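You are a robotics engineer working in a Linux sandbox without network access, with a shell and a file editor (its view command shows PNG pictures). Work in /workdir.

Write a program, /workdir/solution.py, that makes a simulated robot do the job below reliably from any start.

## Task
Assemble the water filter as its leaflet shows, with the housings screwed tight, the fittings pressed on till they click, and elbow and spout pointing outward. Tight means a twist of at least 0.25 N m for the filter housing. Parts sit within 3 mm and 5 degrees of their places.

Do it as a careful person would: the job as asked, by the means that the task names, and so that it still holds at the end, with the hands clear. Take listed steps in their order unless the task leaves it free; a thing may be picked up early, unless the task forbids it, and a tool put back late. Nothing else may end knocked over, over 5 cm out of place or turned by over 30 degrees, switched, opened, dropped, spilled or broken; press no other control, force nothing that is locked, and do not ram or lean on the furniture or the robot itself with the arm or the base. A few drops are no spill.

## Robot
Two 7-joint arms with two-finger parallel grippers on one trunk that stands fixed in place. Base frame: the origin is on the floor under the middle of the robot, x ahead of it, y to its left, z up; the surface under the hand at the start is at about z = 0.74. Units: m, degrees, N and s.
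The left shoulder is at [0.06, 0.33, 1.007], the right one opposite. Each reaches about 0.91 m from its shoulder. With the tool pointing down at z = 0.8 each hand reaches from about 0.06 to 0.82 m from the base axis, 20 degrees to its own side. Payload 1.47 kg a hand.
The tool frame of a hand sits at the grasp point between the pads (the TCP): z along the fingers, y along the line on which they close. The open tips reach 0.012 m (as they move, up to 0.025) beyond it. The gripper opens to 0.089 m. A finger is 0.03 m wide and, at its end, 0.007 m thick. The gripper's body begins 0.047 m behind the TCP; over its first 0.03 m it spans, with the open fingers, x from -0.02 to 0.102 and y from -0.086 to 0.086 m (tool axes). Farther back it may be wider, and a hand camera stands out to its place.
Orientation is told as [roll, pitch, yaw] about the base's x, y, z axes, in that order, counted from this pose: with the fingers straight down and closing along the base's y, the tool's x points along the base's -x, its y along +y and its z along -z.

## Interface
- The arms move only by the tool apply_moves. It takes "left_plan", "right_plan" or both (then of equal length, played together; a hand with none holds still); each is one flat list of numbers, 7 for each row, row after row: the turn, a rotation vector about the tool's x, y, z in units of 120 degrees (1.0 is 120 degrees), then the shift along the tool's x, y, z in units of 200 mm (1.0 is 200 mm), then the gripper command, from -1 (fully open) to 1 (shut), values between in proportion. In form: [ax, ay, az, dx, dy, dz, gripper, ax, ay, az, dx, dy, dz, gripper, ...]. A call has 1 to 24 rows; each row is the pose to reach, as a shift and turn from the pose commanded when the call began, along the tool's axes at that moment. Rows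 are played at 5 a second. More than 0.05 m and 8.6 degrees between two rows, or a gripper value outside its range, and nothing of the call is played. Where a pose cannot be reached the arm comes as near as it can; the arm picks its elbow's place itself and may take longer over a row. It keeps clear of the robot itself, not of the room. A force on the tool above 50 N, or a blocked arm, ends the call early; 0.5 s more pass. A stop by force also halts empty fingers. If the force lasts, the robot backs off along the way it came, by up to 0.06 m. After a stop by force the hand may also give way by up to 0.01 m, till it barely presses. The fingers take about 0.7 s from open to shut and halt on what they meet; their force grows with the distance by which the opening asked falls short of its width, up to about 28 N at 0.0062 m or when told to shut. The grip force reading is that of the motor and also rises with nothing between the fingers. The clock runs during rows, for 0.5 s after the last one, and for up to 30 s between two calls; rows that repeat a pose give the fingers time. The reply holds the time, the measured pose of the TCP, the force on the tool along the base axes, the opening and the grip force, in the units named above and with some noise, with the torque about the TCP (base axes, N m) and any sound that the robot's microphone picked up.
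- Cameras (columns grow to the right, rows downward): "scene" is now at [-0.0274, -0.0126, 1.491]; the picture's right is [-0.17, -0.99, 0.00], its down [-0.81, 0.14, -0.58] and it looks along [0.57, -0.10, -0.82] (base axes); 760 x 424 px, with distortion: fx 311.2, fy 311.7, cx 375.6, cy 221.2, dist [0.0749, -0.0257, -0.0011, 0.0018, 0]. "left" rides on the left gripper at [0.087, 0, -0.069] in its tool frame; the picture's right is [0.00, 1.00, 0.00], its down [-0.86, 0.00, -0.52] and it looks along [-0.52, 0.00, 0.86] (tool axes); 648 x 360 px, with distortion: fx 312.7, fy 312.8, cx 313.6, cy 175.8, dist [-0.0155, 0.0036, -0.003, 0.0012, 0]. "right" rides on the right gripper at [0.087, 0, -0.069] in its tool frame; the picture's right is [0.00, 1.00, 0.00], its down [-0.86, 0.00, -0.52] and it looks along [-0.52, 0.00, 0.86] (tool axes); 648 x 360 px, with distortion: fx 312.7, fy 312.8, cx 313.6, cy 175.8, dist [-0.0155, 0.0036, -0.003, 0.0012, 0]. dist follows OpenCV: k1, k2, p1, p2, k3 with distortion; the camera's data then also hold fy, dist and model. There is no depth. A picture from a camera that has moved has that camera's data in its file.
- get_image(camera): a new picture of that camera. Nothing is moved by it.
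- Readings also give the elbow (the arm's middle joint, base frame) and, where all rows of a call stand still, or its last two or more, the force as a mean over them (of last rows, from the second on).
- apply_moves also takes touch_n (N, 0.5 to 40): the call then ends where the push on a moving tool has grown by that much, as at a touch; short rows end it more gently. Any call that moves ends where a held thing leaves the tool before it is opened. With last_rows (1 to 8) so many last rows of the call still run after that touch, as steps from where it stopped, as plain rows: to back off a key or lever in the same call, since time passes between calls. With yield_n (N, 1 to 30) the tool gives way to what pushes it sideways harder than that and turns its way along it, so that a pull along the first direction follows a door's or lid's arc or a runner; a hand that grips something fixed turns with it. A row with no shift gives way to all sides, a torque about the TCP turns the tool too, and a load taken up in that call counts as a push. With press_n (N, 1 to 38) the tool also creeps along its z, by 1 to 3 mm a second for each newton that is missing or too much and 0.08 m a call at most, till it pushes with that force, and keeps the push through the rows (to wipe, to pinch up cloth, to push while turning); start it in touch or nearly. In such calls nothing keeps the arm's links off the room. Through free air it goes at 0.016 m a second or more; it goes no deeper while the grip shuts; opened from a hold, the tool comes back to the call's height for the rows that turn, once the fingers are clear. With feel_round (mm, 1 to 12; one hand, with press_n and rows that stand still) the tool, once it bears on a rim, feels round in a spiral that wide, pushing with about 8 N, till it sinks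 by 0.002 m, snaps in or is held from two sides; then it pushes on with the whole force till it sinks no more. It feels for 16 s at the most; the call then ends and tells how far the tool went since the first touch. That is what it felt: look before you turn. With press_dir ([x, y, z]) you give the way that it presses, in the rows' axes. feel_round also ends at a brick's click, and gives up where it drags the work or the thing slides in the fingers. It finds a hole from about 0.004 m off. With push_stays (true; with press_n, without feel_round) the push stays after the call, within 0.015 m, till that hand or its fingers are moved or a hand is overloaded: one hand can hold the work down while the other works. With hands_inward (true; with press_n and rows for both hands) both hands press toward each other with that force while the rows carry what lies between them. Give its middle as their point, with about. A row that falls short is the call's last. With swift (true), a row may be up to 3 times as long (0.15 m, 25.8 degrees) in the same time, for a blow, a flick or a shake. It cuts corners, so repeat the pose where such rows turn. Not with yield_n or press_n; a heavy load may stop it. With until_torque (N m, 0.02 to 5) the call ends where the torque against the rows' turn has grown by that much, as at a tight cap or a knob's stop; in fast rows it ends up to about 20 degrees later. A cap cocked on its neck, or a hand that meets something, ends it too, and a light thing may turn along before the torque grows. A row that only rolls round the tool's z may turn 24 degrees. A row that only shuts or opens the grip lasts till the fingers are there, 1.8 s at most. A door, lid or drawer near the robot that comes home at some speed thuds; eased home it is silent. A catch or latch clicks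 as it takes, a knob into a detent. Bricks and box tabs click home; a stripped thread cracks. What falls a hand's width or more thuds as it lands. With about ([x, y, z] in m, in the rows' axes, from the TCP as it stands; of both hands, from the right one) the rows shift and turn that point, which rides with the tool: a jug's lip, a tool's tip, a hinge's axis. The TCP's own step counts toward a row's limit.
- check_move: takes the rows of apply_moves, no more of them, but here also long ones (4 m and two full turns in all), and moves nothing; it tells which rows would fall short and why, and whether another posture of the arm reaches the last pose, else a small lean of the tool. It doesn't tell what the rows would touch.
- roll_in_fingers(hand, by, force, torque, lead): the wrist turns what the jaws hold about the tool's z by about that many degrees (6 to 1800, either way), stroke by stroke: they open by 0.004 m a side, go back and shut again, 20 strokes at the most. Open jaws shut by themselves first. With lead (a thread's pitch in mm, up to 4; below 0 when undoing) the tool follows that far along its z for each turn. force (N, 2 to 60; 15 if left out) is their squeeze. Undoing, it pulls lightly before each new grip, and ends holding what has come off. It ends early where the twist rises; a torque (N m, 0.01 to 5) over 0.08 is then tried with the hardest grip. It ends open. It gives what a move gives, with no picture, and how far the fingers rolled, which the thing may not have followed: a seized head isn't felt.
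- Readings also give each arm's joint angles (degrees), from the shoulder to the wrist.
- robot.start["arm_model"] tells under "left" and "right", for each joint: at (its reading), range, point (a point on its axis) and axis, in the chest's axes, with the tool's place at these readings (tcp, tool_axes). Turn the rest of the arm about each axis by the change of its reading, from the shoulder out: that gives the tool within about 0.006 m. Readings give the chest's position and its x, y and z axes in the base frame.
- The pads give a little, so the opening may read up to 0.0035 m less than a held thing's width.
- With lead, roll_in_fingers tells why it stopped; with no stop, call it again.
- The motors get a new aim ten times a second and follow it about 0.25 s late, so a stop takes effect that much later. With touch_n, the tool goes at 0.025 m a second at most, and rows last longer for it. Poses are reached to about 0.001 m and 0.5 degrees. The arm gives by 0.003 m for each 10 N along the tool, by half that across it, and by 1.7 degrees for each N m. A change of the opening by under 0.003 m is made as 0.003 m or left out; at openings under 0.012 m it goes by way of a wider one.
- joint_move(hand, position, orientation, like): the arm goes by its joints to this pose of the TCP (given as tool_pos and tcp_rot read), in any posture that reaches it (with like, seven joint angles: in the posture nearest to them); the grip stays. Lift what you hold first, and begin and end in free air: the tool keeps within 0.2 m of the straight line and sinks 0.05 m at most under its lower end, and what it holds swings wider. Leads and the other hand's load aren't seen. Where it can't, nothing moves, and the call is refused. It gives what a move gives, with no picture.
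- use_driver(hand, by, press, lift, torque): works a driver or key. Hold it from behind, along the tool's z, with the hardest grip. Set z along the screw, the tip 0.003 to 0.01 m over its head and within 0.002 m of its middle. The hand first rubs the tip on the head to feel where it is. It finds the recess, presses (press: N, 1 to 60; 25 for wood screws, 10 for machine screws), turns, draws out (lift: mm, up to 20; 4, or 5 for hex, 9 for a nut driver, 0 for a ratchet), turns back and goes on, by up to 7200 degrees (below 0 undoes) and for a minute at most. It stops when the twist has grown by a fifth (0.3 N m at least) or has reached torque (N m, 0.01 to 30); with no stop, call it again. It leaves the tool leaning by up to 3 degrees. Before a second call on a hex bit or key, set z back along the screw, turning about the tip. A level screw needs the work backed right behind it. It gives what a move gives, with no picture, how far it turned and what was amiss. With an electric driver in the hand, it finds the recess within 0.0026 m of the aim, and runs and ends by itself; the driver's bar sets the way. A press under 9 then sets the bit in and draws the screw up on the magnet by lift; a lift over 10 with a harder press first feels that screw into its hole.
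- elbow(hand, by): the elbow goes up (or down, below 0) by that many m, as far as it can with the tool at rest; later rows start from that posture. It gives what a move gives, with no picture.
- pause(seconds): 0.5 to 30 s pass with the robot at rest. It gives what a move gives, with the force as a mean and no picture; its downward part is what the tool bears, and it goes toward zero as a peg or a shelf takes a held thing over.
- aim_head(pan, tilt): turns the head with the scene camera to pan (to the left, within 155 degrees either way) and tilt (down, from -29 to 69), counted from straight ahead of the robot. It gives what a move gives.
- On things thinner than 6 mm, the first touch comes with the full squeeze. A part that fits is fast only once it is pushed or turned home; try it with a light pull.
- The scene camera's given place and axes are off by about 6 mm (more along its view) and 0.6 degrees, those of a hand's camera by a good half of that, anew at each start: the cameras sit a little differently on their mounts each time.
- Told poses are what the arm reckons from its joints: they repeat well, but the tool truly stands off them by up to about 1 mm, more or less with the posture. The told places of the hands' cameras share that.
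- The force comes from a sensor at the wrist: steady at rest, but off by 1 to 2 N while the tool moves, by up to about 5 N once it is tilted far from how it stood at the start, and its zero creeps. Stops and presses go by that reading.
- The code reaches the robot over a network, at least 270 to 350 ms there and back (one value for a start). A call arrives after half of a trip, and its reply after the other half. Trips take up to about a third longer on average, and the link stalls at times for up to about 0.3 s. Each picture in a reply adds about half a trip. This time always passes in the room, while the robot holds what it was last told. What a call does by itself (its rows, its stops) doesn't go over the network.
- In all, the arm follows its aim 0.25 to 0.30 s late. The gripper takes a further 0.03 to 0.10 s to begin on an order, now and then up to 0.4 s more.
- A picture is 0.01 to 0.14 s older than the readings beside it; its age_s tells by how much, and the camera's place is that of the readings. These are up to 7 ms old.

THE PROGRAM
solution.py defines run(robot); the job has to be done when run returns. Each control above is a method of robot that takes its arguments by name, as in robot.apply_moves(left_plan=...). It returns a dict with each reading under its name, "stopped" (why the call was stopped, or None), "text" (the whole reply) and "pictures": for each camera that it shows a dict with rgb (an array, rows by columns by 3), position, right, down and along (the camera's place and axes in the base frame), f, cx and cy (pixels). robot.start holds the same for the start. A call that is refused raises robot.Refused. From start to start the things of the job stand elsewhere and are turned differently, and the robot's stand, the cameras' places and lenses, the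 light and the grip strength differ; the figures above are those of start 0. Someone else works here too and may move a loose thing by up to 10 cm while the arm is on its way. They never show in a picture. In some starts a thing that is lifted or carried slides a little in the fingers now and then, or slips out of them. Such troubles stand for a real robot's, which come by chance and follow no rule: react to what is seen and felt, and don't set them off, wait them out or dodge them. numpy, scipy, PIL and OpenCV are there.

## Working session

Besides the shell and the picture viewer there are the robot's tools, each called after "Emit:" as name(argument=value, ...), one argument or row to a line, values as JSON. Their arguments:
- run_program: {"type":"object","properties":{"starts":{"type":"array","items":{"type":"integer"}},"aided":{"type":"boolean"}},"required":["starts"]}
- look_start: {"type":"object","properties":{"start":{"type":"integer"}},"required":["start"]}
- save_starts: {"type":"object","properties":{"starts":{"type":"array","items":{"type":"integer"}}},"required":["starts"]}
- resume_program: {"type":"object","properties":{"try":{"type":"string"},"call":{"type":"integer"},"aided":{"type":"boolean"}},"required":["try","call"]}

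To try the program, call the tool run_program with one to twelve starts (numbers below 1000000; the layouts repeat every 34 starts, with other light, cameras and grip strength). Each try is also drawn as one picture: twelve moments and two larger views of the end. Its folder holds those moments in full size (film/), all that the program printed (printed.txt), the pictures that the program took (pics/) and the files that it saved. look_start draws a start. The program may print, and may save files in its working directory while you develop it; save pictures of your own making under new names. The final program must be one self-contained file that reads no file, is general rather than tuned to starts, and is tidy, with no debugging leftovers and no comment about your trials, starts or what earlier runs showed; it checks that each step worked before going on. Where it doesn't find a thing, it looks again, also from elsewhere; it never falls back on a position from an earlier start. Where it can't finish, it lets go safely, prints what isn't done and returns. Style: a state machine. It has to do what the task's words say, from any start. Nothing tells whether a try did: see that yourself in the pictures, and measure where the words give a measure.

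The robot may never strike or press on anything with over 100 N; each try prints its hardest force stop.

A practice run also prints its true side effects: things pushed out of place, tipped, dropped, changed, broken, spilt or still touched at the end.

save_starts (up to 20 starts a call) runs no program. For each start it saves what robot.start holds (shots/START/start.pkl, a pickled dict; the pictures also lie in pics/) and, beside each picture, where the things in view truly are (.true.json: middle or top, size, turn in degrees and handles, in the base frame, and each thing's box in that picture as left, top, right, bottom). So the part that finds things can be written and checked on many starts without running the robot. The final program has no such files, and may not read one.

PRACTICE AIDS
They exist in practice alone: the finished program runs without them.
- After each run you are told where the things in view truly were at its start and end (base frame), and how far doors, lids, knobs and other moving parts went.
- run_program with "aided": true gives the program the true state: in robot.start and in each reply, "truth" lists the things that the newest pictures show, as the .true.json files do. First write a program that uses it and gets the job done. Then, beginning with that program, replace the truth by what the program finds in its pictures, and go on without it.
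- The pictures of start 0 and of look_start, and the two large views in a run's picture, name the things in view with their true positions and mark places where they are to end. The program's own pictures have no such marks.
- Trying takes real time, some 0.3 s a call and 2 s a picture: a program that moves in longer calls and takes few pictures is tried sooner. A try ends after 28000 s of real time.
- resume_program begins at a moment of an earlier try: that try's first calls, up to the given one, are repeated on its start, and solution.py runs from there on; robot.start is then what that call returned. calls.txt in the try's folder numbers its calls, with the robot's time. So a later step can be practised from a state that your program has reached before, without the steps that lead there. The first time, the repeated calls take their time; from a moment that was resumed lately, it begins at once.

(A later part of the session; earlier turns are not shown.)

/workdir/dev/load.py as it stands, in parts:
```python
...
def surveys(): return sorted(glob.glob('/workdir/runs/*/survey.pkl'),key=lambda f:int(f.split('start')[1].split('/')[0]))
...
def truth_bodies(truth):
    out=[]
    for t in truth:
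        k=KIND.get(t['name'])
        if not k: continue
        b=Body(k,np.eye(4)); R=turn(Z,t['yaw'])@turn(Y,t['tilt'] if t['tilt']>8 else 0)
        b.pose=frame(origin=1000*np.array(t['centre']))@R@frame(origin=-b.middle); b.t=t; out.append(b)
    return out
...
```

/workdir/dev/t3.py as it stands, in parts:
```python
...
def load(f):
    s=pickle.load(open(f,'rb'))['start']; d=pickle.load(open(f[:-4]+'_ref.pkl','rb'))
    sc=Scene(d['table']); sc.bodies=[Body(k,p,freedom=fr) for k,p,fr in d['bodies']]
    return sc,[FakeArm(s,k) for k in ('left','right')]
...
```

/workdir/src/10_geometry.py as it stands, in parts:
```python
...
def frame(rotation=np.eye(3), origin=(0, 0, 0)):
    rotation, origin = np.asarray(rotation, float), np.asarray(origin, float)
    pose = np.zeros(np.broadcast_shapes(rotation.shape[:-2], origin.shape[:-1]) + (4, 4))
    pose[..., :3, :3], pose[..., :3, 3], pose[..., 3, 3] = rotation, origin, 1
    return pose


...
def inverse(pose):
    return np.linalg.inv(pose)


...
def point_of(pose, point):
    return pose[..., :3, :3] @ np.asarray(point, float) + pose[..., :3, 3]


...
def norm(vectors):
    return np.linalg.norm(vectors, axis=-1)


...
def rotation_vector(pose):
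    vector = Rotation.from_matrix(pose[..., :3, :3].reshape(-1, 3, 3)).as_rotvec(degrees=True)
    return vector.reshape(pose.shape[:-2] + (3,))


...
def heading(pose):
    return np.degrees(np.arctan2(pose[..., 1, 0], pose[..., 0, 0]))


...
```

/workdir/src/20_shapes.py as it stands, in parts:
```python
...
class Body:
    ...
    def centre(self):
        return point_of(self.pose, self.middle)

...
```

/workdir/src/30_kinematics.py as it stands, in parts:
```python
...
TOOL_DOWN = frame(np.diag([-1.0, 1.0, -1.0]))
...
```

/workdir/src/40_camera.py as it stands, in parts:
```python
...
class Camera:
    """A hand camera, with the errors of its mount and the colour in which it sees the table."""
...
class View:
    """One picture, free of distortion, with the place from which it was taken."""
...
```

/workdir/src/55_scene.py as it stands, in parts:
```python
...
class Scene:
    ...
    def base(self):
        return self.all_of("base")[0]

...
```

```bash
cd /workdir && cat dev/truth.py | head -12; cat > /tmp/d.py <<'E'
exec(open('/workdir/dev/load.py').read())
import json
for n in range(34):
    T={}
    for f in glob.glob(f'/workdir/shots/{n}/pics/*.true.json')+glob.glob(f'/workdir/shots/{n}/*.true.json'):
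        d=json.load(open(f))
        for t in (d if isinstance(d,list) else d.get('things',[])): T[(t['name'],tuple(np.round(t['centre'],2)))]=t
    B=truth_bodies(T.values()); base=[b for b in B if b.kind=='base'][0]
    sh=np.array([[60,330],[60,-330]])
    def D(p): return int(norm(p[:2]-sh).min())
    print(n,base.centre[:2].astype(int),int(heading(base.pose)),'collars',[D(point_of(base.pose,(*c,0))) for c in COLLARS],'studs',[D(point_of(base.pose,(*c,0))) for c in STUDS.values()],'far:',[(b.kind[:4],D(b.centre),b.t['tilt']) for b in B if D(b.centre)>690 and b.kind!='base'])
E
python3 /tmp/d.py
```

```text
import json
def things(i):
    out=[]
    for c in ['scene','left','right']:
        for t in json.load(open(f'/workdir/shots/{i}/pics/000_{c}.true.json'))['things']:
            if not any(o['name']==t['name'] and o['centre']==t['centre'] for o in out): out.append(t)
    return out
if __name__=='__main__':
    import collections
    by=collections.defaultdict(list)
    for i in range(34):
        for t in things(i): by[t['name']].append((i,t))
0 [ 512 -115] 22 collars [417, 503, 589] studs [395, 460, 535, 604] far: []
1 [613 -49] 97 collars [565, 590, 590] studs [642, 655, 679, 648] far: [('resi', 702, 0), ('hous', 747, 90)]
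2 [672   4] -2 collars [601, 679, 760] studs [581, 637, 704, 768] far: [('sedi', 735, 0), ('carb', 697, 0), ('hous', 797, 89), ('elbo', 805, 90)]
3 [485  34] 172 collars [599, 533, 459] studs [596, 534, 464, 401] far: []
4 [637  22] -89 collars [647, 682, 664] studs [564, 591, 614, 582] far: [('carb', 757, 46), ('elbo', 759, 90)]
5 [ 506 -186] -91 collars [532, 499, 479] studs [469, 437, 410, 396] far: []
6 [628   9] -89 collars [644, 680, 650] studs [561, 589, 600, 568] far: [('resi', 700, 0), ('plug', 756, 0), ('hous', 701, 84)]
7 [526 -25] 177 collars [613, 538, 468] studs [652, 594, 529, 471] far: [('resi', 707, 0), ('plug', 703, 0)]
8 [573  11] -84 collars [582, 629, 610] studs [502, 540, 555, 527] far: [('carb', 739, 0), ('resi', 752, 0), ('hous', 730, 86)]
9 [608   6] -83 collars [615, 662, 642] studs [535, 572, 582, 558] far: []
10 [531  -6] -178 collars [632, 555, 481] studs [639, 583, 520, 465] far: []
11 [ 426 -122] -180 collars [485, 406, 329] studs [537, 481, 419, 366] far: []
12 [636 -36] -1 collars [589, 662, 738] studs [530, 588, 656, 721] far: [('carb', 749, 0)]
13 [562   5] 125 collars [580, 571, 505] studs [664, 654, 587, 526] far: [('resi', 725, 0), ('plug', 693, 56), ('elbo', 758, 90)]
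14 [580 121] -176 collars [652, 575, 500] studs [639, 577, 507, 444] far: [('plug', 745, 0), ('hous', 745, 90)]
15 [ 499 -119] -91 collars [558, 515, 485] studs [503, 464, 426, 401] far: []
16 [660   2] -98 collars [689, 711, 664] studs [605, 623, 624, 585] far: [('resi', 756, 90)]
17 [610  40] -1 collars [529, 608, 688] studs [548, 601, 665, 727] far: [('resi', 848, 0), ('hous', 767, 90)]
18 [484   5] -100 collars [530, 562, 503] studs [446, 471, 481, 429] far: []
19 [645  24] -87 collars [649, 687, 677] studs [567, 596, 623, 594] far: [('resi', 730, 0)]
20 [668  21] 98 collars [643, 656, 608] studs [718, 735, 705, 672] far: [('resi', 721, 90), ('elbo', 819, 90)]
21 [566  16] -91 collars [585, 623, 595] studs [502, 532, 551, 514] far: []
22 [520   5] -89 collars [546, 589, 550] studs [465, 499, 508, 470] far: []
23 [473 -35] 0 collars [461, 526, 597] studs [393, 446, 510, 573] far: []
24 [ 555 -104] -91 collars [613, 573, 543] studs [554, 519, 484, 459] far: []
25 [605  20] -80 collars [602, 651, 650] studs [523, 562, 588, 566] far: [('sedi', 695, 0), ('carb', 756, 90), ('elbo', 781, 90)]
26 [531   7] 53 collars [486, 539, 548] studs [501, 560, 622, 632] far: [('hous', 691, 94)]
27 [610  50] -100 collars [629, 647, 635] studs [545, 558, 581, 560] far: [('elbo', 768, 90)]
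28 [643 -36] -88 collars [672, 682, 652] studs [591, 624, 592, 568] far: [('plug', 715, 0), ('knob', 735, 0)]
29 [589  17] -87 collars [599, 641, 623] studs [518, 550, 571, 540] far: []
30 [569  53] -74 collars [547, 602, 642] studs [471, 515, 571, 558] far: [('plug', 726, 0), ('knob', 745, 0)]
31 [570   5] -89 collars [591, 631, 596] studs [509, 541, 549, 514] far: []
32 [548 -72] -148 collars [641, 555, 469] studs [628, 590, 515, 445] far: [('knob', 731, 0)]
33 [652  12] -89 collars [665, 700, 674] studs [582, 609, 622, 591] far: [('resi', 718, 0)]
```

```bash
cd /workdir && cat > /tmp/d.py <<'E'
exec(open('/workdir/dev/load.py').read())
np.set_printoptions(precision=3)
d=pickle.load(open(surveys()[3],'rb'))
def pose(r,side): return frame(Rotation.from_euler('xyz',r[side+'_tcp_rot'],degrees=True).as_matrix(),1000*np.array(r[side+'_tool_pos']))@TOOL_DOWN
for k,r,p in d['views'][::2]:
    v=View(Camera(p['pictures'][k]),p['pictures'][k],89); e=inverse(pose(r,k))@v.tool; print(k,e[:3,3],rotation_vector(e))
print({k:v for k,v in r.items() if k not in('pictures','truth','arm_model')}); print({k:v for k,v in p['pictures'][k].items() if k!='rgb'}, list(p))
E
python3 /tmp/d.py; cat dev/lib0.py dev/lib2.py | head -90; ls runs/015_start34 runs/015_start34/pics | head -30
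```

```text
left [-0.399 -1.068 -0.868] [ 0.031 -0.086  0.068]
left [ 0.319  1.174 -0.88 ] [-0.074  0.062  0.025]
left [-1.349  0.395 -0.986] [ 0.078 -0.051 -0.012]
right [ 0.004  0.163 -0.682] [-0.006 -0.038 -0.102]
right [-0.649  0.055 -0.331] [-0.006  0.074 -0.111]
{'stopped': None, 'text': 'time_s: 39.1\nleft_tool_pos: [0.2699, 0.3699, 1.1296]\nleft_tcp_rot: [-0.2, 0.1, -70.2]\nleft_contact_force: [0.2, 0.1, 0.1]\nleft_wrist_torque: [-0.01, 0.02, 0.0]\nleft_grip_width: 0.0889\nleft_grasp_force: 0.0\nleft_joint angles: [-11.9, -48.6, 0.6, 128.5, 0.4, 100.3, 98.4]\nleft_elbow: [-0.1211, 0.2909, 1.24]\nright_tool_pos: [0.59, -0.3105, 1.043]\nright_tcp_rot: [-0.1, -1.8, 90.0]\nright_contact_force: [-0.1, 0.1, 0.1]\nright_wrist_torque: [-0.02, -0.02, -0.01]\nright_grip_width: 0.0889\nright_grasp_force: 0.1\nright_joint angles: [2.6, 10.0, -1.4, 92.3, 2.1, 77.6, 90.8]\nright_elbow: [0.1631, -0.3268, 1.286]\nchest position: [-0.0002, -0.0, 1.0071]\nchest axes: [[1.0, 0.0, 0.0], [0.0, 1.0, 0.0], [0.0, 0.0, 1.0]]\nhead pan, tilt: [-1.7, 55.2]', 'time_s': 39.1, 'left_tool_pos': [0.2699, 0.3699, 1.1296], 'left_tcp_rot': [-0.2, 0.1, -70.2], 'left_contact_force': [0.2, 0.1, 0.1], 'left_wrist_torque': [-0.01, 0.02, 0.0], 'left_grip_width': 0.0889, 'left_grasp_force': 0.0, 'left_joint angles': [-11.9, -48.6, 0.6, 128.5, 0.4, 100.3, 98.4], 'left_elbow': [-0.1211, 0.2909, 1.24], 'right_tool_pos': [0.59, -0.3105, 1.043], 'right_tcp_rot': [-0.1, -1.8, 90.0], 'right_contact_force': [-0.1, 0.1, 0.1], 'right_wrist_torque': [-0.02, -0.02, -0.01], 'right_grip_width': 0.0889, 'right_grasp_force': 0.1, 'right_joint angles': [2.6, 10.0, -1.4, 92.3, 2.1, 77.6, 90.8], 'right_elbow': [0.1631, -0.3268, 1.286], 'chest position': [-0.0002, -0.0, 1.0071], 'chest axes': [[1.0, 0.0, 0.0], [0.0, 1.0, 0.0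], [0.0, 0.0, 1.0]], 'head pan, tilt': [-1.7, 55.2]}
{'position': array([ 0.59 , -0.399,  1.11 ]), 'right': array([-1.   , -0.002, -0.002]), 'down': array([-0.003,  0.84 ,  0.542]), 'along': array([ 0.   ,  0.542, -0.84 ]), 'f': 312.7, 'cx': 313.6, 'cy': 175.8, 'fy': 312.8, 'dist': array([-0.015,  0.004, -0.003,  0.001,  0.   ]), 'model': 'radial', 'age_s': 0.032} ['stopped', 'text', 'taken', 'truth', 'pictures']
import numpy as np, cv2, pickle, time
from scipy.spatial.transform import Rotation as Rot
R0=np.diag([-1.,1.,-1.])
def rpy(r,p,y): return Rot.from_euler('xyz',[r,p,y],degrees=True).as_matrix()@R0
def to_rpy(R): return Rot.from_matrix(R@R0).as_euler('xyz',degrees=True)
class Arm:
    def __init__(s,robot,side):
        s.robot=robot; s.side=side; s.g=-1.; s.take(robot.start); s.sync()
    def take(s,r):
        s.r=r; s.pm=np.array(r[s.side+'_tool_pos']); s.Rm=rpy(*r[s.side+'_tcp_rot'])
        s.F=np.array(r[s.side+'_contact_force']); s.T=np.array(r[s.side+'_wrist_torque']); s.w=r[s.side+'_grip_width']; s.q=np.array(r[s.side+'_joint angles'])
    def sync(s): s.p=s.pm.copy(); s.R=s.Rm.copy()
    def go(s,p=None,R=None,g=None,step=0.04,astep=8,hold=0,**kw):
        p=s.p if p is None else np.array(p,float); R=s.R if R is None else R
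        if g is not None: s.g=g
        rv=Rot.from_matrix(s.R.T@R).as_rotvec(); d=p-s.p
        n=max(1,int(np.ceil(np.linalg.norm(d)/step)),int(np.ceil(np.degrees(np.linalg.norm(rv))/astep)))
        poses=[(s.p+d*k/n,s.R@Rot.from_rotvec(rv*k/n).as_matrix()) for k in range(1,n+1)]
        poses+=[poses[-1]]*hold
        while poses:
            ch,poses=poses[:24],poses[24:]
            rows=[]
            for pp,RR in ch:
                rows+=list(np.degrees(Rot.from_matrix(s.R.T@RR).as_rotvec())/120)+list(s.R.T@(pp-s.p)/0.2)+[s.g]
            r=s.robot.apply_moves(**{s.side+'_plan':[float(x) for x in rows]},**kw)
            s.take(r); s.p,s.R=ch[-1]
            if r['stopped']: s.sync(); break
        return r
    def w2g(s,w): return 1-2*w/0.089
    def pic(s):
        return s.robot.get_image(camera=s.side)['pictures'][s.side]
CAMP=np.array([0.087,0,-0.069]); CAMA=np.array([-0.517,0,0.856])
def look_pose(target,dist,az,el):
    """camera looks at target from azimuth az (direction of view), el degrees from vertical"""
    R=rpy(0,-(el-31.13),az)
    c=np.array(target)-dist*(R@CAMA)
    return c-R@CAMP,R
def best_ik(k,p,R):
    best=None
    for q1 in (0.,):
      for q7 in (-2.5,-1.,0.5,2.):
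        side=np.sign(k.pt[0,1]); az=np.arctan2(p[1]-k.pt[0,1],p[0]-k.pt[0,0])
        q,e=k.ik(p,R,[-side*az,0,0,1.8,0,1.3,q7])
        c=e*1000+abs(q[2])+0.3*abs(q[4])+5*max(0,abs(q[6])-2.9)
        if best is None or c<best[0]: best=(c,q,e)
    return best[1],best[2]
def jm(A,p,R,verbose=True):
    q,e=best_ik(A.k,np.array(p,float),R); t0=A.r['time_s']; t=time.time()
    try: r=A.robot.joint_move(hand=A.side,position=[float(x) for x in p],orientation=[float(x) for x in to_rpy(R)],like=[float(x) for x in np.degrees(q)])
    except A.robot.Refused as ex:
        print('REFUSED',ex,np.round(p,3),to_rpy(R).round(),np.degrees(q).round(),e); return None
    A.take(r); A.p=np.array(p,float); A.R=R
    if verbose: print(A.side,'jm err',((A.pm-p)*1000).round(1),np.degrees(Rot.from_matrix(A.Rm@R.T).as_rotvec()).round(2),'q',np.degrees(q).round(),'dq',(A.q-np.degrees(q)).round(),'t',r['time_s'],round(time.time()-t,1),r['stopped'])
    return r
def arms(robot):
    out=[]
    for s in ('left','right'):
        A=Arm(robot,s); A.k=Kin(robot.start,s); out.append(A)
    return out
def ext(w): return 0.012+0.055*np.cos(np.arcsin((w/2-0.009)/0.055))-0.04204
def show(A,tag,r=None):
    r=r or A.r; s=A.side
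    extra=[l for l in r['text'].split('\n') if not l.startswith(('left_','right_','chest','head','time','left joints','right joints','stops so'))]
    print(f"{tag}: t{r['time_s']} p",(A.pm*1000).round(1).tolist(),'e',((A.pm-A.p)*1000).round(1).tolist(),'r',r[s+'_tcp_rot'],'F',r.get(s+'_mean force',A.F.tolist()),'T',A.T.tolist(),'w',round(A.w*1000,1),'g',r[s+'_grasp_force'],extra or '')
def grip(A,w,hold=1):
    A.go(g=float(np.clip(A.w2g(w),-1,1)),hold=hold); show(A,f'grip{w}')
def truth(A,name):
    r=A.robot.get_image(camera=A.side); print('   truth',[(t['centre'],t['yaw'],t['tilt']) for t in r['truth'] if name in t['name']])
def show(A,tag,r=None):
    r=r or A.r; s=A.side
    extra=[l[:110] for l in r['text'].split('\n') if not l.startswith(('left_','right_','chest','head','time','left joints','right joints','stops so'))]
    print(f"{tag}: t{r['time_s']}",(A.pm*1000).round(1).tolist(),'F',np.round(r.get(s+'_mean force',A.F),1).tolist(),'Tz',A.T[2],'w',round(A.w*1000,1),'g',r[s+'_grasp_force'],extra or '')
def truth(A,name):
    r=A.robot.get_image(camera=A.side); print('   truth',[(t['centre'],t['yaw'],t['tilt']) for t in r['truth'] if name in t['name']])
def run(robot):
    robot=Log(robot); L,Rr=arms(robot); t0=time.time()
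    try: body(robot,L,Rr)
    finally: robot.save(); print(time.time()-t0)
runs/015_start34:
calls.txt
film
film.png
pics
printed.txt
solution.py
survey.pkl
survey_cal.pkl
survey_found.pkl
survey_ref.pkl

runs/015_start34/pics:
000_left.json
000_left.png
000_right.json
000_right.png
000_scene.json
000_scene.png
004_left.json
004_left.png
006_left.json
006_left.png
009_left.json
009_left.png
011_left.json
011_left.png
014_left.json
014_left.png
018_right.json
```

```bash
cd /workdir && ls -la src dev && wc -l src/* && cat src/00_head* src/10_geometry* src/20_shapes*
```

```text
dev:
total 47360
drwxr-xr-x 2 agent agent     4096 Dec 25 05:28 .
drwxr-xr-x 9 agent agent     4096 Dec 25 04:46 ..
-rw-r--r-- 1 agent agent     3579 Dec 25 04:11 ba.py
-rw-r--r-- 1 agent agent      494 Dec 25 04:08 ba2.py
-rw-r--r-- 1 agent agent     1603 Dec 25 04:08 cam.py
-rw-r--r-- 1 agent agent  1545457 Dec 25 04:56 colours.pkl
-rw-r--r-- 1 agent agent     2703 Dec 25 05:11 colours.py
-rw-r--r-- 1 agent agent      558 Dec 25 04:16 dump.py
-rw-r--r-- 1 agent agent      689 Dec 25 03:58 e1.py
-rw-r--r-- 1 agent agent     1586 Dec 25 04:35 e10.py
-rw-r--r-- 1 agent agent     1155 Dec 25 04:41 e11.py
-rw-r--r-- 1 agent agent     1068 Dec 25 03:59 e2.py
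-rw-r--r-- 1 agent agent      823 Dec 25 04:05 e3.py
-rw-r--r-- 1 agent agent     2343 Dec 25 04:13 e4.py
-rw-r--r-- 1 agent agent     1037 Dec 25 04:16 e5.py
-rw-r--r-- 1 agent agent     1050 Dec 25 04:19 e6.py
-rw-r--r-- 1 agent agent     1784 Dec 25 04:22 e7.py
-rw-r--r-- 1 agent agent     1116 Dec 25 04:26 e8.py
-rw-r--r-- 1 agent agent      891 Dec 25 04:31 e9.py
-rw-r--r-- 1 agent agent     5828 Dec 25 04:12 eng0.py
-rw-r--r-- 1 agent agent     1380 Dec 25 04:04 kin.py
-rw-r--r-- 1 agent agent     1972 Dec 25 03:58 lib0.py
-rw-r--r-- 1 agent agent      401 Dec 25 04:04 lib1.py
-rw-r--r-- 1 agent agent     2626 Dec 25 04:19 lib2.py
-rw-r--r-- 1 agent agent     3660 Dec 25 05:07 load.py
-rw-r--r-- 1 agent agent      844 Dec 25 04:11 m1.py
-rw-r--r-- 1 agent agent     1852 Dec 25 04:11 m2.py
-rw-r--r-- 1 agent agent     1124 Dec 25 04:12 m3.py
-rw-r--r-- 1 agent agent      628 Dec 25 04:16 m4.py
-rw-r--r-- 1 agent agent       74 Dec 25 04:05 mk.sh
-rw-r--r-- 1 agent agent      810 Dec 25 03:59 mont.py
-rw-r--r-- 1 agent agent     1034 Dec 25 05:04 ortho.py
-rw-r--r-- 1 agent agent     2728 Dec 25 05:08 ref.py
-rw-r--r-- 1 agent agent     2684 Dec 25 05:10 shapefit.py
-rw-r--r-- 1 agent agent      572 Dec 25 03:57 sheet.py
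-rw-r--r-- 1 agent agent     1162 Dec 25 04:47 survey_prog.py
-rw-r--r-- 1 agent agent     1489 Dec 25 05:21 t1.py
-rw-r--r-- 1 agent agent      733 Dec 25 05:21 t1.sh
-rw-r--r-- 1 agent agent      293 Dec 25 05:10 t2.py
-rw-r--r-- 1 agent agent     1845 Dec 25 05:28 t3.py
-rw-r--r-- 1 agent agent      828 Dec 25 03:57 truth.py
-rw-r--r-- 1 agent agent 24440786 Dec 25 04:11 vs.pkl
-rw-r--r-- 1 agent agent 22336486 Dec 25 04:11 vs0.pkl

src:
total 104
drwxr-xr-x 2 agent agent  4096 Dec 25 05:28 .
drwxr-xr-x 9 agent agent  4096 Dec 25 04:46 ..
-rw-r--r-- 1 agent agent   558 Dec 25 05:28 00_head.py
-rw-r--r-- 1 agent agent  2934 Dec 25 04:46 10_geometry.py
-rw-r--r-- 1 agent agent  9157 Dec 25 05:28 20_shapes.py
-rw-r--r-- 1 agent agent  8199 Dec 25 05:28 30_kinematics.py
-rw-r--r-- 1 agent agent  9414 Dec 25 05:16 40_camera.py
-rw-r--r-- 1 agent agent 22109 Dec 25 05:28 50_sight.py
-rw-r--r-- 1 agent agent  3958 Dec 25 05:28 55_scene.py
-rw-r--r-- 1 agent agent  4777 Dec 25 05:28 60_grasps.py
-rw-r--r-- 1 agent agent 12539 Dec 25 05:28 65_planner.py
   16 src/00_head.py
  102 src/10_geometry.py
  182 src/20_shapes.py
  153 src/30_kinematics.py
  188 src/40_camera.py
  392 src/50_sight.py
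   85 src/55_scene.py
   82 src/60_grasps.py
  206 src/65_planner.py
 1406 total
"""Assembles the water filter shown on the leaflet.

The program is a state machine (see `Job`).  It builds a model of the table from the hand
cameras, plans every pick and placement against that model, and checks each step by touch,
sound or sight before it goes on.  Lengths are in millimetres and angles in degrees; they are
converted only where the robot is called.
"""
import functools
import heapq
import itertools
from collections import namedtuple

import cv2
import numpy as np
from scipy import ndimage
from scipy.spatial.transform import Rotation


# --------------------------------------------------------------------------------------------
# Geometry: poses are 4 x 4 matrices, and most helpers also take stacks of them
# --------------------------------------------------------------------------------------------

X, Y, Z = np.eye(3)


def frame(rotation=np.eye(3), origin=(0, 0, 0)):
    rotation, origin = np.asarray(rotation, float), np.asarray(origin, float)
    pose = np.zeros(np.broadcast_shapes(rotation.shape[:-2], origin.shape[:-1]) + (4, 4))
    pose[..., :3, :3], pose[..., :3, 3], pose[..., 3, 3] = rotation, origin, 1
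    return pose


def shift(x=0, y=0, z=0):
    return frame(origin=np.stack(np.broadcast_arrays(x, y, z), -1))


def spin(vector):
    """The pose that turns about the origin by a rotation vector."""
    vector = np.asarray(vector, float)
    matrix = Rotation.from_rotvec(vector.reshape(-1, 3), degrees=True).as_matrix()
    return frame(matrix.reshape(vector.shape[:-1] + (3, 3)))


def turn(axis, angle):
    return spin(np.multiply.outer(angle, axis))


def inverse(pose):
    return np.linalg.inv(pose)


def moved(pose, points):
    return np.asarray(points, float) @ np.swapaxes(pose[..., :3, :3], -1, -2) + pose[..., None, :3, 3]


def point_of(pose, point):
    return pose[..., :3, :3] @ np.asarray(point, float) + pose[..., :3, 3]


def raised(pose, height):
    return shift(z=height) @ pose


def norm(vectors):
    return np.linalg.norm(vectors, axis=-1)


def unit(vectors):
    return vectors / np.maximum(norm(vectors), 1e-9)[..., None]


def angle_between(a, b):
    return np.degrees(np.arccos(np.clip(np.sum(unit(a) * unit(b), -1), -1, 1)))


def rotation_vector(pose):
    vector = Rotation.from_matrix(pose[..., :3, :3].reshape(-1, 3, 3)).as_rotvec(degrees=True)
    return vector.reshape(pose.shape[:-2] + (3,))


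def swing(a, b):
    """The smallest rotation that takes direction a to direction b."""
    axis = np.cross(a, b)
    if norm(axis) < 1e-9:
        axis = np.cross(a, X if abs(a[0]) < 0.9 else Y)
    return turn(unit(axis), angle_between(a, b))


def turned_about(pose, rotation, pivot):
    return frame(origin=pivot) @ rotation @ frame(origin=-np.asarray(pivot)) @ pose


def blend(start, end, shares):
    """Poses on the straight way from one pose to another."""
    step = inverse(start) @ end
    return start @ frame(spin(np.outer(shares, rotation_vector(step)))[:, :3, :3],
                         np.outer(shares, step[:3, 3]))


def heading(pose):
    return np.degrees(np.arctan2(pose[..., 1, 0], pose[..., 0, 0]))


def tilt(pose):
    return angle_between(pose[..., :3, 2], Z)


def wrapped(angle):
    return (angle + 180) % 360 - 180


def grid(*axes):
    return np.stack(np.meshgrid(*axes, indexing="ij"), -1).reshape(-1, len(axes)).astype(float)


def circle(count):
    angles = np.arange(count) * 2 * np.pi / count
    return np.stack([np.cos(angles), np.sin(angles), 0 * angles], 1)


# --------------------------------------------------------------------------------------------
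# Shapes of the things on the table, each built of rods and slabs
# --------------------------------------------------------------------------------------------

TABLE = 740.0
Solid = namedtuple("Solid", "pose half is_round bore colour")


def rod(radius, bottom, top, colour, pose=np.eye(4), bore=0.0):
    return Solid(pose @ shift(z=(bottom + top) / 2), np.array([radius, radius, (top - bottom) / 2]), True, bore, colour)


def slab(length, width, bottom, top, colour, pose=np.eye(4)):
    return Solid(pose @ shift(z=(bottom + top) / 2), np.array([length, width, top - bottom]) / 2, False, 0.0, colour)


def gap_to(solid, pose, points):
    """Signed distances of points from a solid that belongs to a body at this pose."""
    place = pose @ solid.pose
    local = np.abs((points - place[:3, 3]) @ place[:3, :3])
    if solid.is_round:
        radial = np.hypot(local[..., 0], local[..., 1])
        sides = [np.maximum(radial - solid.half[0], solid.bore - radial) if solid.bore else radial - solid.half[0],
                 local[..., 2] - solid.half[2]]
    else:
        sides = [local[..., i] - solid.half[i] for i in range(3)]
    return np.sqrt(sum(np.maximum(side, 0) ** 2 for side in sides)) + np.minimum(np.maximum.reduce(sides), 0)


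def ray_entry(solid, pose, origin, directions):
    """How far along each direction a ray from the origin enters the solid; infinite on a miss."""
    place = pose @ solid.pose
    start, way = (origin - place[:3, 3]) @ place[:3, :3], directions @ place[:3, :3] + 1e-12
    ends = (np.array([-solid.half, solid.half]) - start)[:, None] / way
    enter, leave = ends.min(0), ends.max(0)
    if not solid.is_round:
        enter, leave = enter.max(1), leave.min(1)
        return np.where((enter < leave) & (leave > 0), enter, np.inf)
    square = np.sum(way[:, :2] ** 2, 1)
    nearest = -(way[:, :2] @ start[:2]) / square
    miss = start[:2] @ start[:2] / square - nearest ** 2
    outer, inner = (np.sqrt(np.maximum(r ** 2 / square - miss, 0)) for r in (solid.half[0], solid.bore))
    enter, leave = np.maximum(enter[:, 2], nearest - outer), np.minimum(leave[:, 2], nearest + outer)
    enter = np.where(np.abs(enter - nearest) < inner, nearest + inner, enter)
    return np.where((enter < leave) & (leave > 0), enter, np.inf)


def skin(solid, spacing):
    """Points on the surface of a solid, in the frame of its body."""
    def steps(half):
        return np.linspace(-half, half, int(np.ceil(2 * half / spacing)) + 1)

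    if solid.is_round:
        radius, height = solid.half[0], solid.half[2]
        rings = [(radius, z) for z in steps(height)]
        rings += [(r, z) for r in np.arange(radius - spacing, solid.bore, -spacing) for z in (-height, height)]
        points = np.vstack([circle(max(6, int(2 * np.pi * r / spacing))) * r + z * Z for r, z in rings])
    else:
        points = grid(*map(steps, solid.half))
        points = points[np.isclose(np.abs(points), solid.half).any(1)]
    return moved(solid.pose, points)


def hull(solid):
    """Points that span a solid, in the frame of its body."""
    if solid.is_round:
        return moved(solid.pose, np.vstack([circle(24) + Z, circle(24) - Z]) * solid.half)
    return moved(solid.pose, grid(*[np.linspace(-half, half, 2 + int(half / 25)) for half in solid.half]))


def outline(solid, eye, spacing):
    """Points and directions of the edges that a solid may show to an eye, in its body's frame."""
    def steps(half):
        count = max(1, min(40, int(2 * half / spacing)))
        return ((np.arange(count) + 0.5) / count * 2 - 1) * half

    eye, pieces = point_of(inverse(solid.pose), eye), []
    if solid.is_round:
        radius, height = solid.half[0], solid.half[2]
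        if height > 1:
            aside = np.degrees(np.arccos(min(1, radius / max(norm(eye[:2]), 1e-6))))
            for angle in np.degrees(np.arctan2(eye[1], eye[0])) + np.array([-aside, aside]):
                pieces.append((moved(turn(Z, angle), grid([radius], [0], steps(height))), Z))
        for r, z in itertools.product({radius, solid.bore} - {0}, (-height, height)):
            ring = circle(int(np.clip(2 * np.pi * r / spacing, 6, 60)))
            pieces.append((ring * r + z * Z, np.cross(Z, ring)))
    else:
        for axis in range(3):
            spans = [steps(half) if i == axis else (-half, half) for i, half in enumerate(solid.half)]
            pieces.append((grid(*spans), np.eye(3)[axis]))
    points = np.vstack([points for points, _ in pieces])
    ways = np.vstack([np.broadcast_to(way, points.shape) for points, way in pieces])
    return moved(solid.pose, points), ways @ solid.pose[:3, :3].T


BASE_TOP = 36.0
COLLARS = [(-87, 32), (0, 32), (87, 32)]
STUDS = {"elbow": (-105, -50), "gauge": (-40, -50), "knob": (35, -50), "spout": (105, -50)}
STUD_HEIGHT = 14.0
SPOUT_HOLDER = shift(-10, -74, 8)
SPOUT_BEND = [rod(6, -6, 6, "chrome", shift(35, 0, 135) @ turn(Y, angle) @ shift(-35)) for angle in range(9, 180, 18)]

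SHAPES = {
    "ring": [rod(28.4, 0, 5.4, "red", bore=23.7)],
    "sediment": [rod(18.8, 0, 100, "white")],
    "carbon": [rod(18.8, 0, 100, "black")],
    "resin": [rod(18.8, 0, 100, "orange")],
    "plug": [rod(17.7, 12, 16.2, "green"), rod(4.7, 0, 12, "green"), rod(7.6, 16.2, 30, "green")],
    "housing": [rod(26, 0, 95, "glass"), rod(28, 95, 116, "blue"), rod(26, 116, 124, "glass")],
    "gauge": [rod(17, 34, 34.3, "white"), rod(17, 21, 34, "chrome"), rod(8, 0, 21, "chrome")],
    "knob": [rod(13.7, 0, 24, "blue"), rod(4.5, -0.15, 0.05, "black")],
    "elbow": [rod(10, 0, 32, "grey"), rod(7.5, 6, 34, "grey", shift(z=23) @ turn(Y, 90))],
    "spout": [rod(6, 30, 135, "chrome"), rod(10, 0, 30, "chrome"), *SPOUT_BEND, rod(6, 123, 135, "chrome", shift(70))],
    "base": [slab(279, 149, 0, BASE_TOP, "white"),
             *[rod(22.4, BASE_TOP, BASE_TOP + 19.3, "white", shift(*at), bore=20) for at in COLLARS],
             *[rod(17, BASE_TOP, BASE_TOP + 0.1, colour, shift(*at)) for colour, at in zip(("black", "orange"), COLLARS[1:])],
             *[rod(5, BASE_TOP, BASE_TOP + 26, "white", shift(*at)) for at in COLLARS],
             *[rod(radius, BASE_TOP, BASE_TOP + STUD_HEIGHT, "chrome", shift(*at))
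               for radius, at in zip((4.5, 3.5, 4, 5), STUDS.values())]],
    "ring board": [slab(269, 239, 0, 8, "teal"), slab(32, 180, 8, 22, "teal", shift(-4.5)),
                   *[slab(7, 60, 8, 16, "teal", shift(x, y)) for x in (-104, -76) for y in (-87, 0, 87)]],
    "spout board": [slab(269, 239, 0, 8, "teal"), rod(13, 0, 26, "teal", SPOUT_HOLDER, bore=10),
                    *[rod(4, 8, 20, "teal", shift(-95, y)) for y in (-70, 0, 70)]],
    "leaflet": [slab(3, 430, 0, 318, "paper", turn(Y, 31.5))],
}
FURNISHINGS = ("leaflet", "base", "ring board", "spout board")
FLAT, FREE = np.array([1.0, 1, 0, 0, 0, 1]), np.ones(6)


def whole_skin(solids):
    return np.vstack([skin(solid, 6 if max(solid.half) < 100 else 25) for solid in solids])


SKINS = {kind: whole_skin(solids) for kind, solids in SHAPES.items()}


class Body:
    """A thing in the robot's model of the table.  `freedom` tells along and about which axes
    its pose may be uncertain."""

    def __init__(self, kind, pose, solids=None, freedom=FREE):
        self.kind, self.pose = kind, pose
        self.freedom = FLAT if kind in FURNISHINGS else freedom
        self.solids = solids or SHAPES[kind]
        self.skin = whole_skin(self.solids) if solids else SKINS[kind]
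        self.middle, self.half = (self.skin.max(0) + self.skin.min(0)) / 2, np.ptp(self.skin, axis=0) / 2
        self.reach = norm(self.skin - self.middle).max()

    @property
    def centre(self):
        return point_of(self.pose, self.middle)

    @property
    def bottom(self):
        return moved(self.pose, self.skin)[:, 2].min()

    def faces(self, end):
        """Which points of the skin look along the body's axis, or against it."""
        return self.gap(moved(self.pose, self.skin + end * Z)) > 0.3

    def gap(self, points):
        return np.min([gap_to(solid, self.pose, points) for solid in self.solids], 0)

    def ball_gaps(self, balls, far):
        """The gap to each of an array of balls; those that are surely far off count as `far`."""
        boxed = np.abs((balls[..., :3] - self.centre) @ self.pose[:3, :3]) - self.half
        near = (boxed < (balls[..., 3:] + far)).all(-1)
        gaps = np.full(near.shape, float(far))
        gaps[near] = np.minimum(self.gap(balls[near][:, :3]) - balls[near][:, 3], far)
        return gaps

    def hides(self, eye, points):
        """Which of the points the body hides from an eye."""
        rays, hidden = unit(points - eye), np.zeros(len(points), bool)
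        near = norm(np.cross(rays, self.centre - eye)) < self.reach + 3
        if near.any():
            entry = np.min([ray_entry(solid._replace(half=solid.half - 0.1, bore=solid.bore and solid.bore + 0.1),
                                      self.pose, eye, rays[near]) for solid in self.solids], 0)
            hidden[near] = entry < norm(points[near] - eye) - 0.3
        return hidden
```

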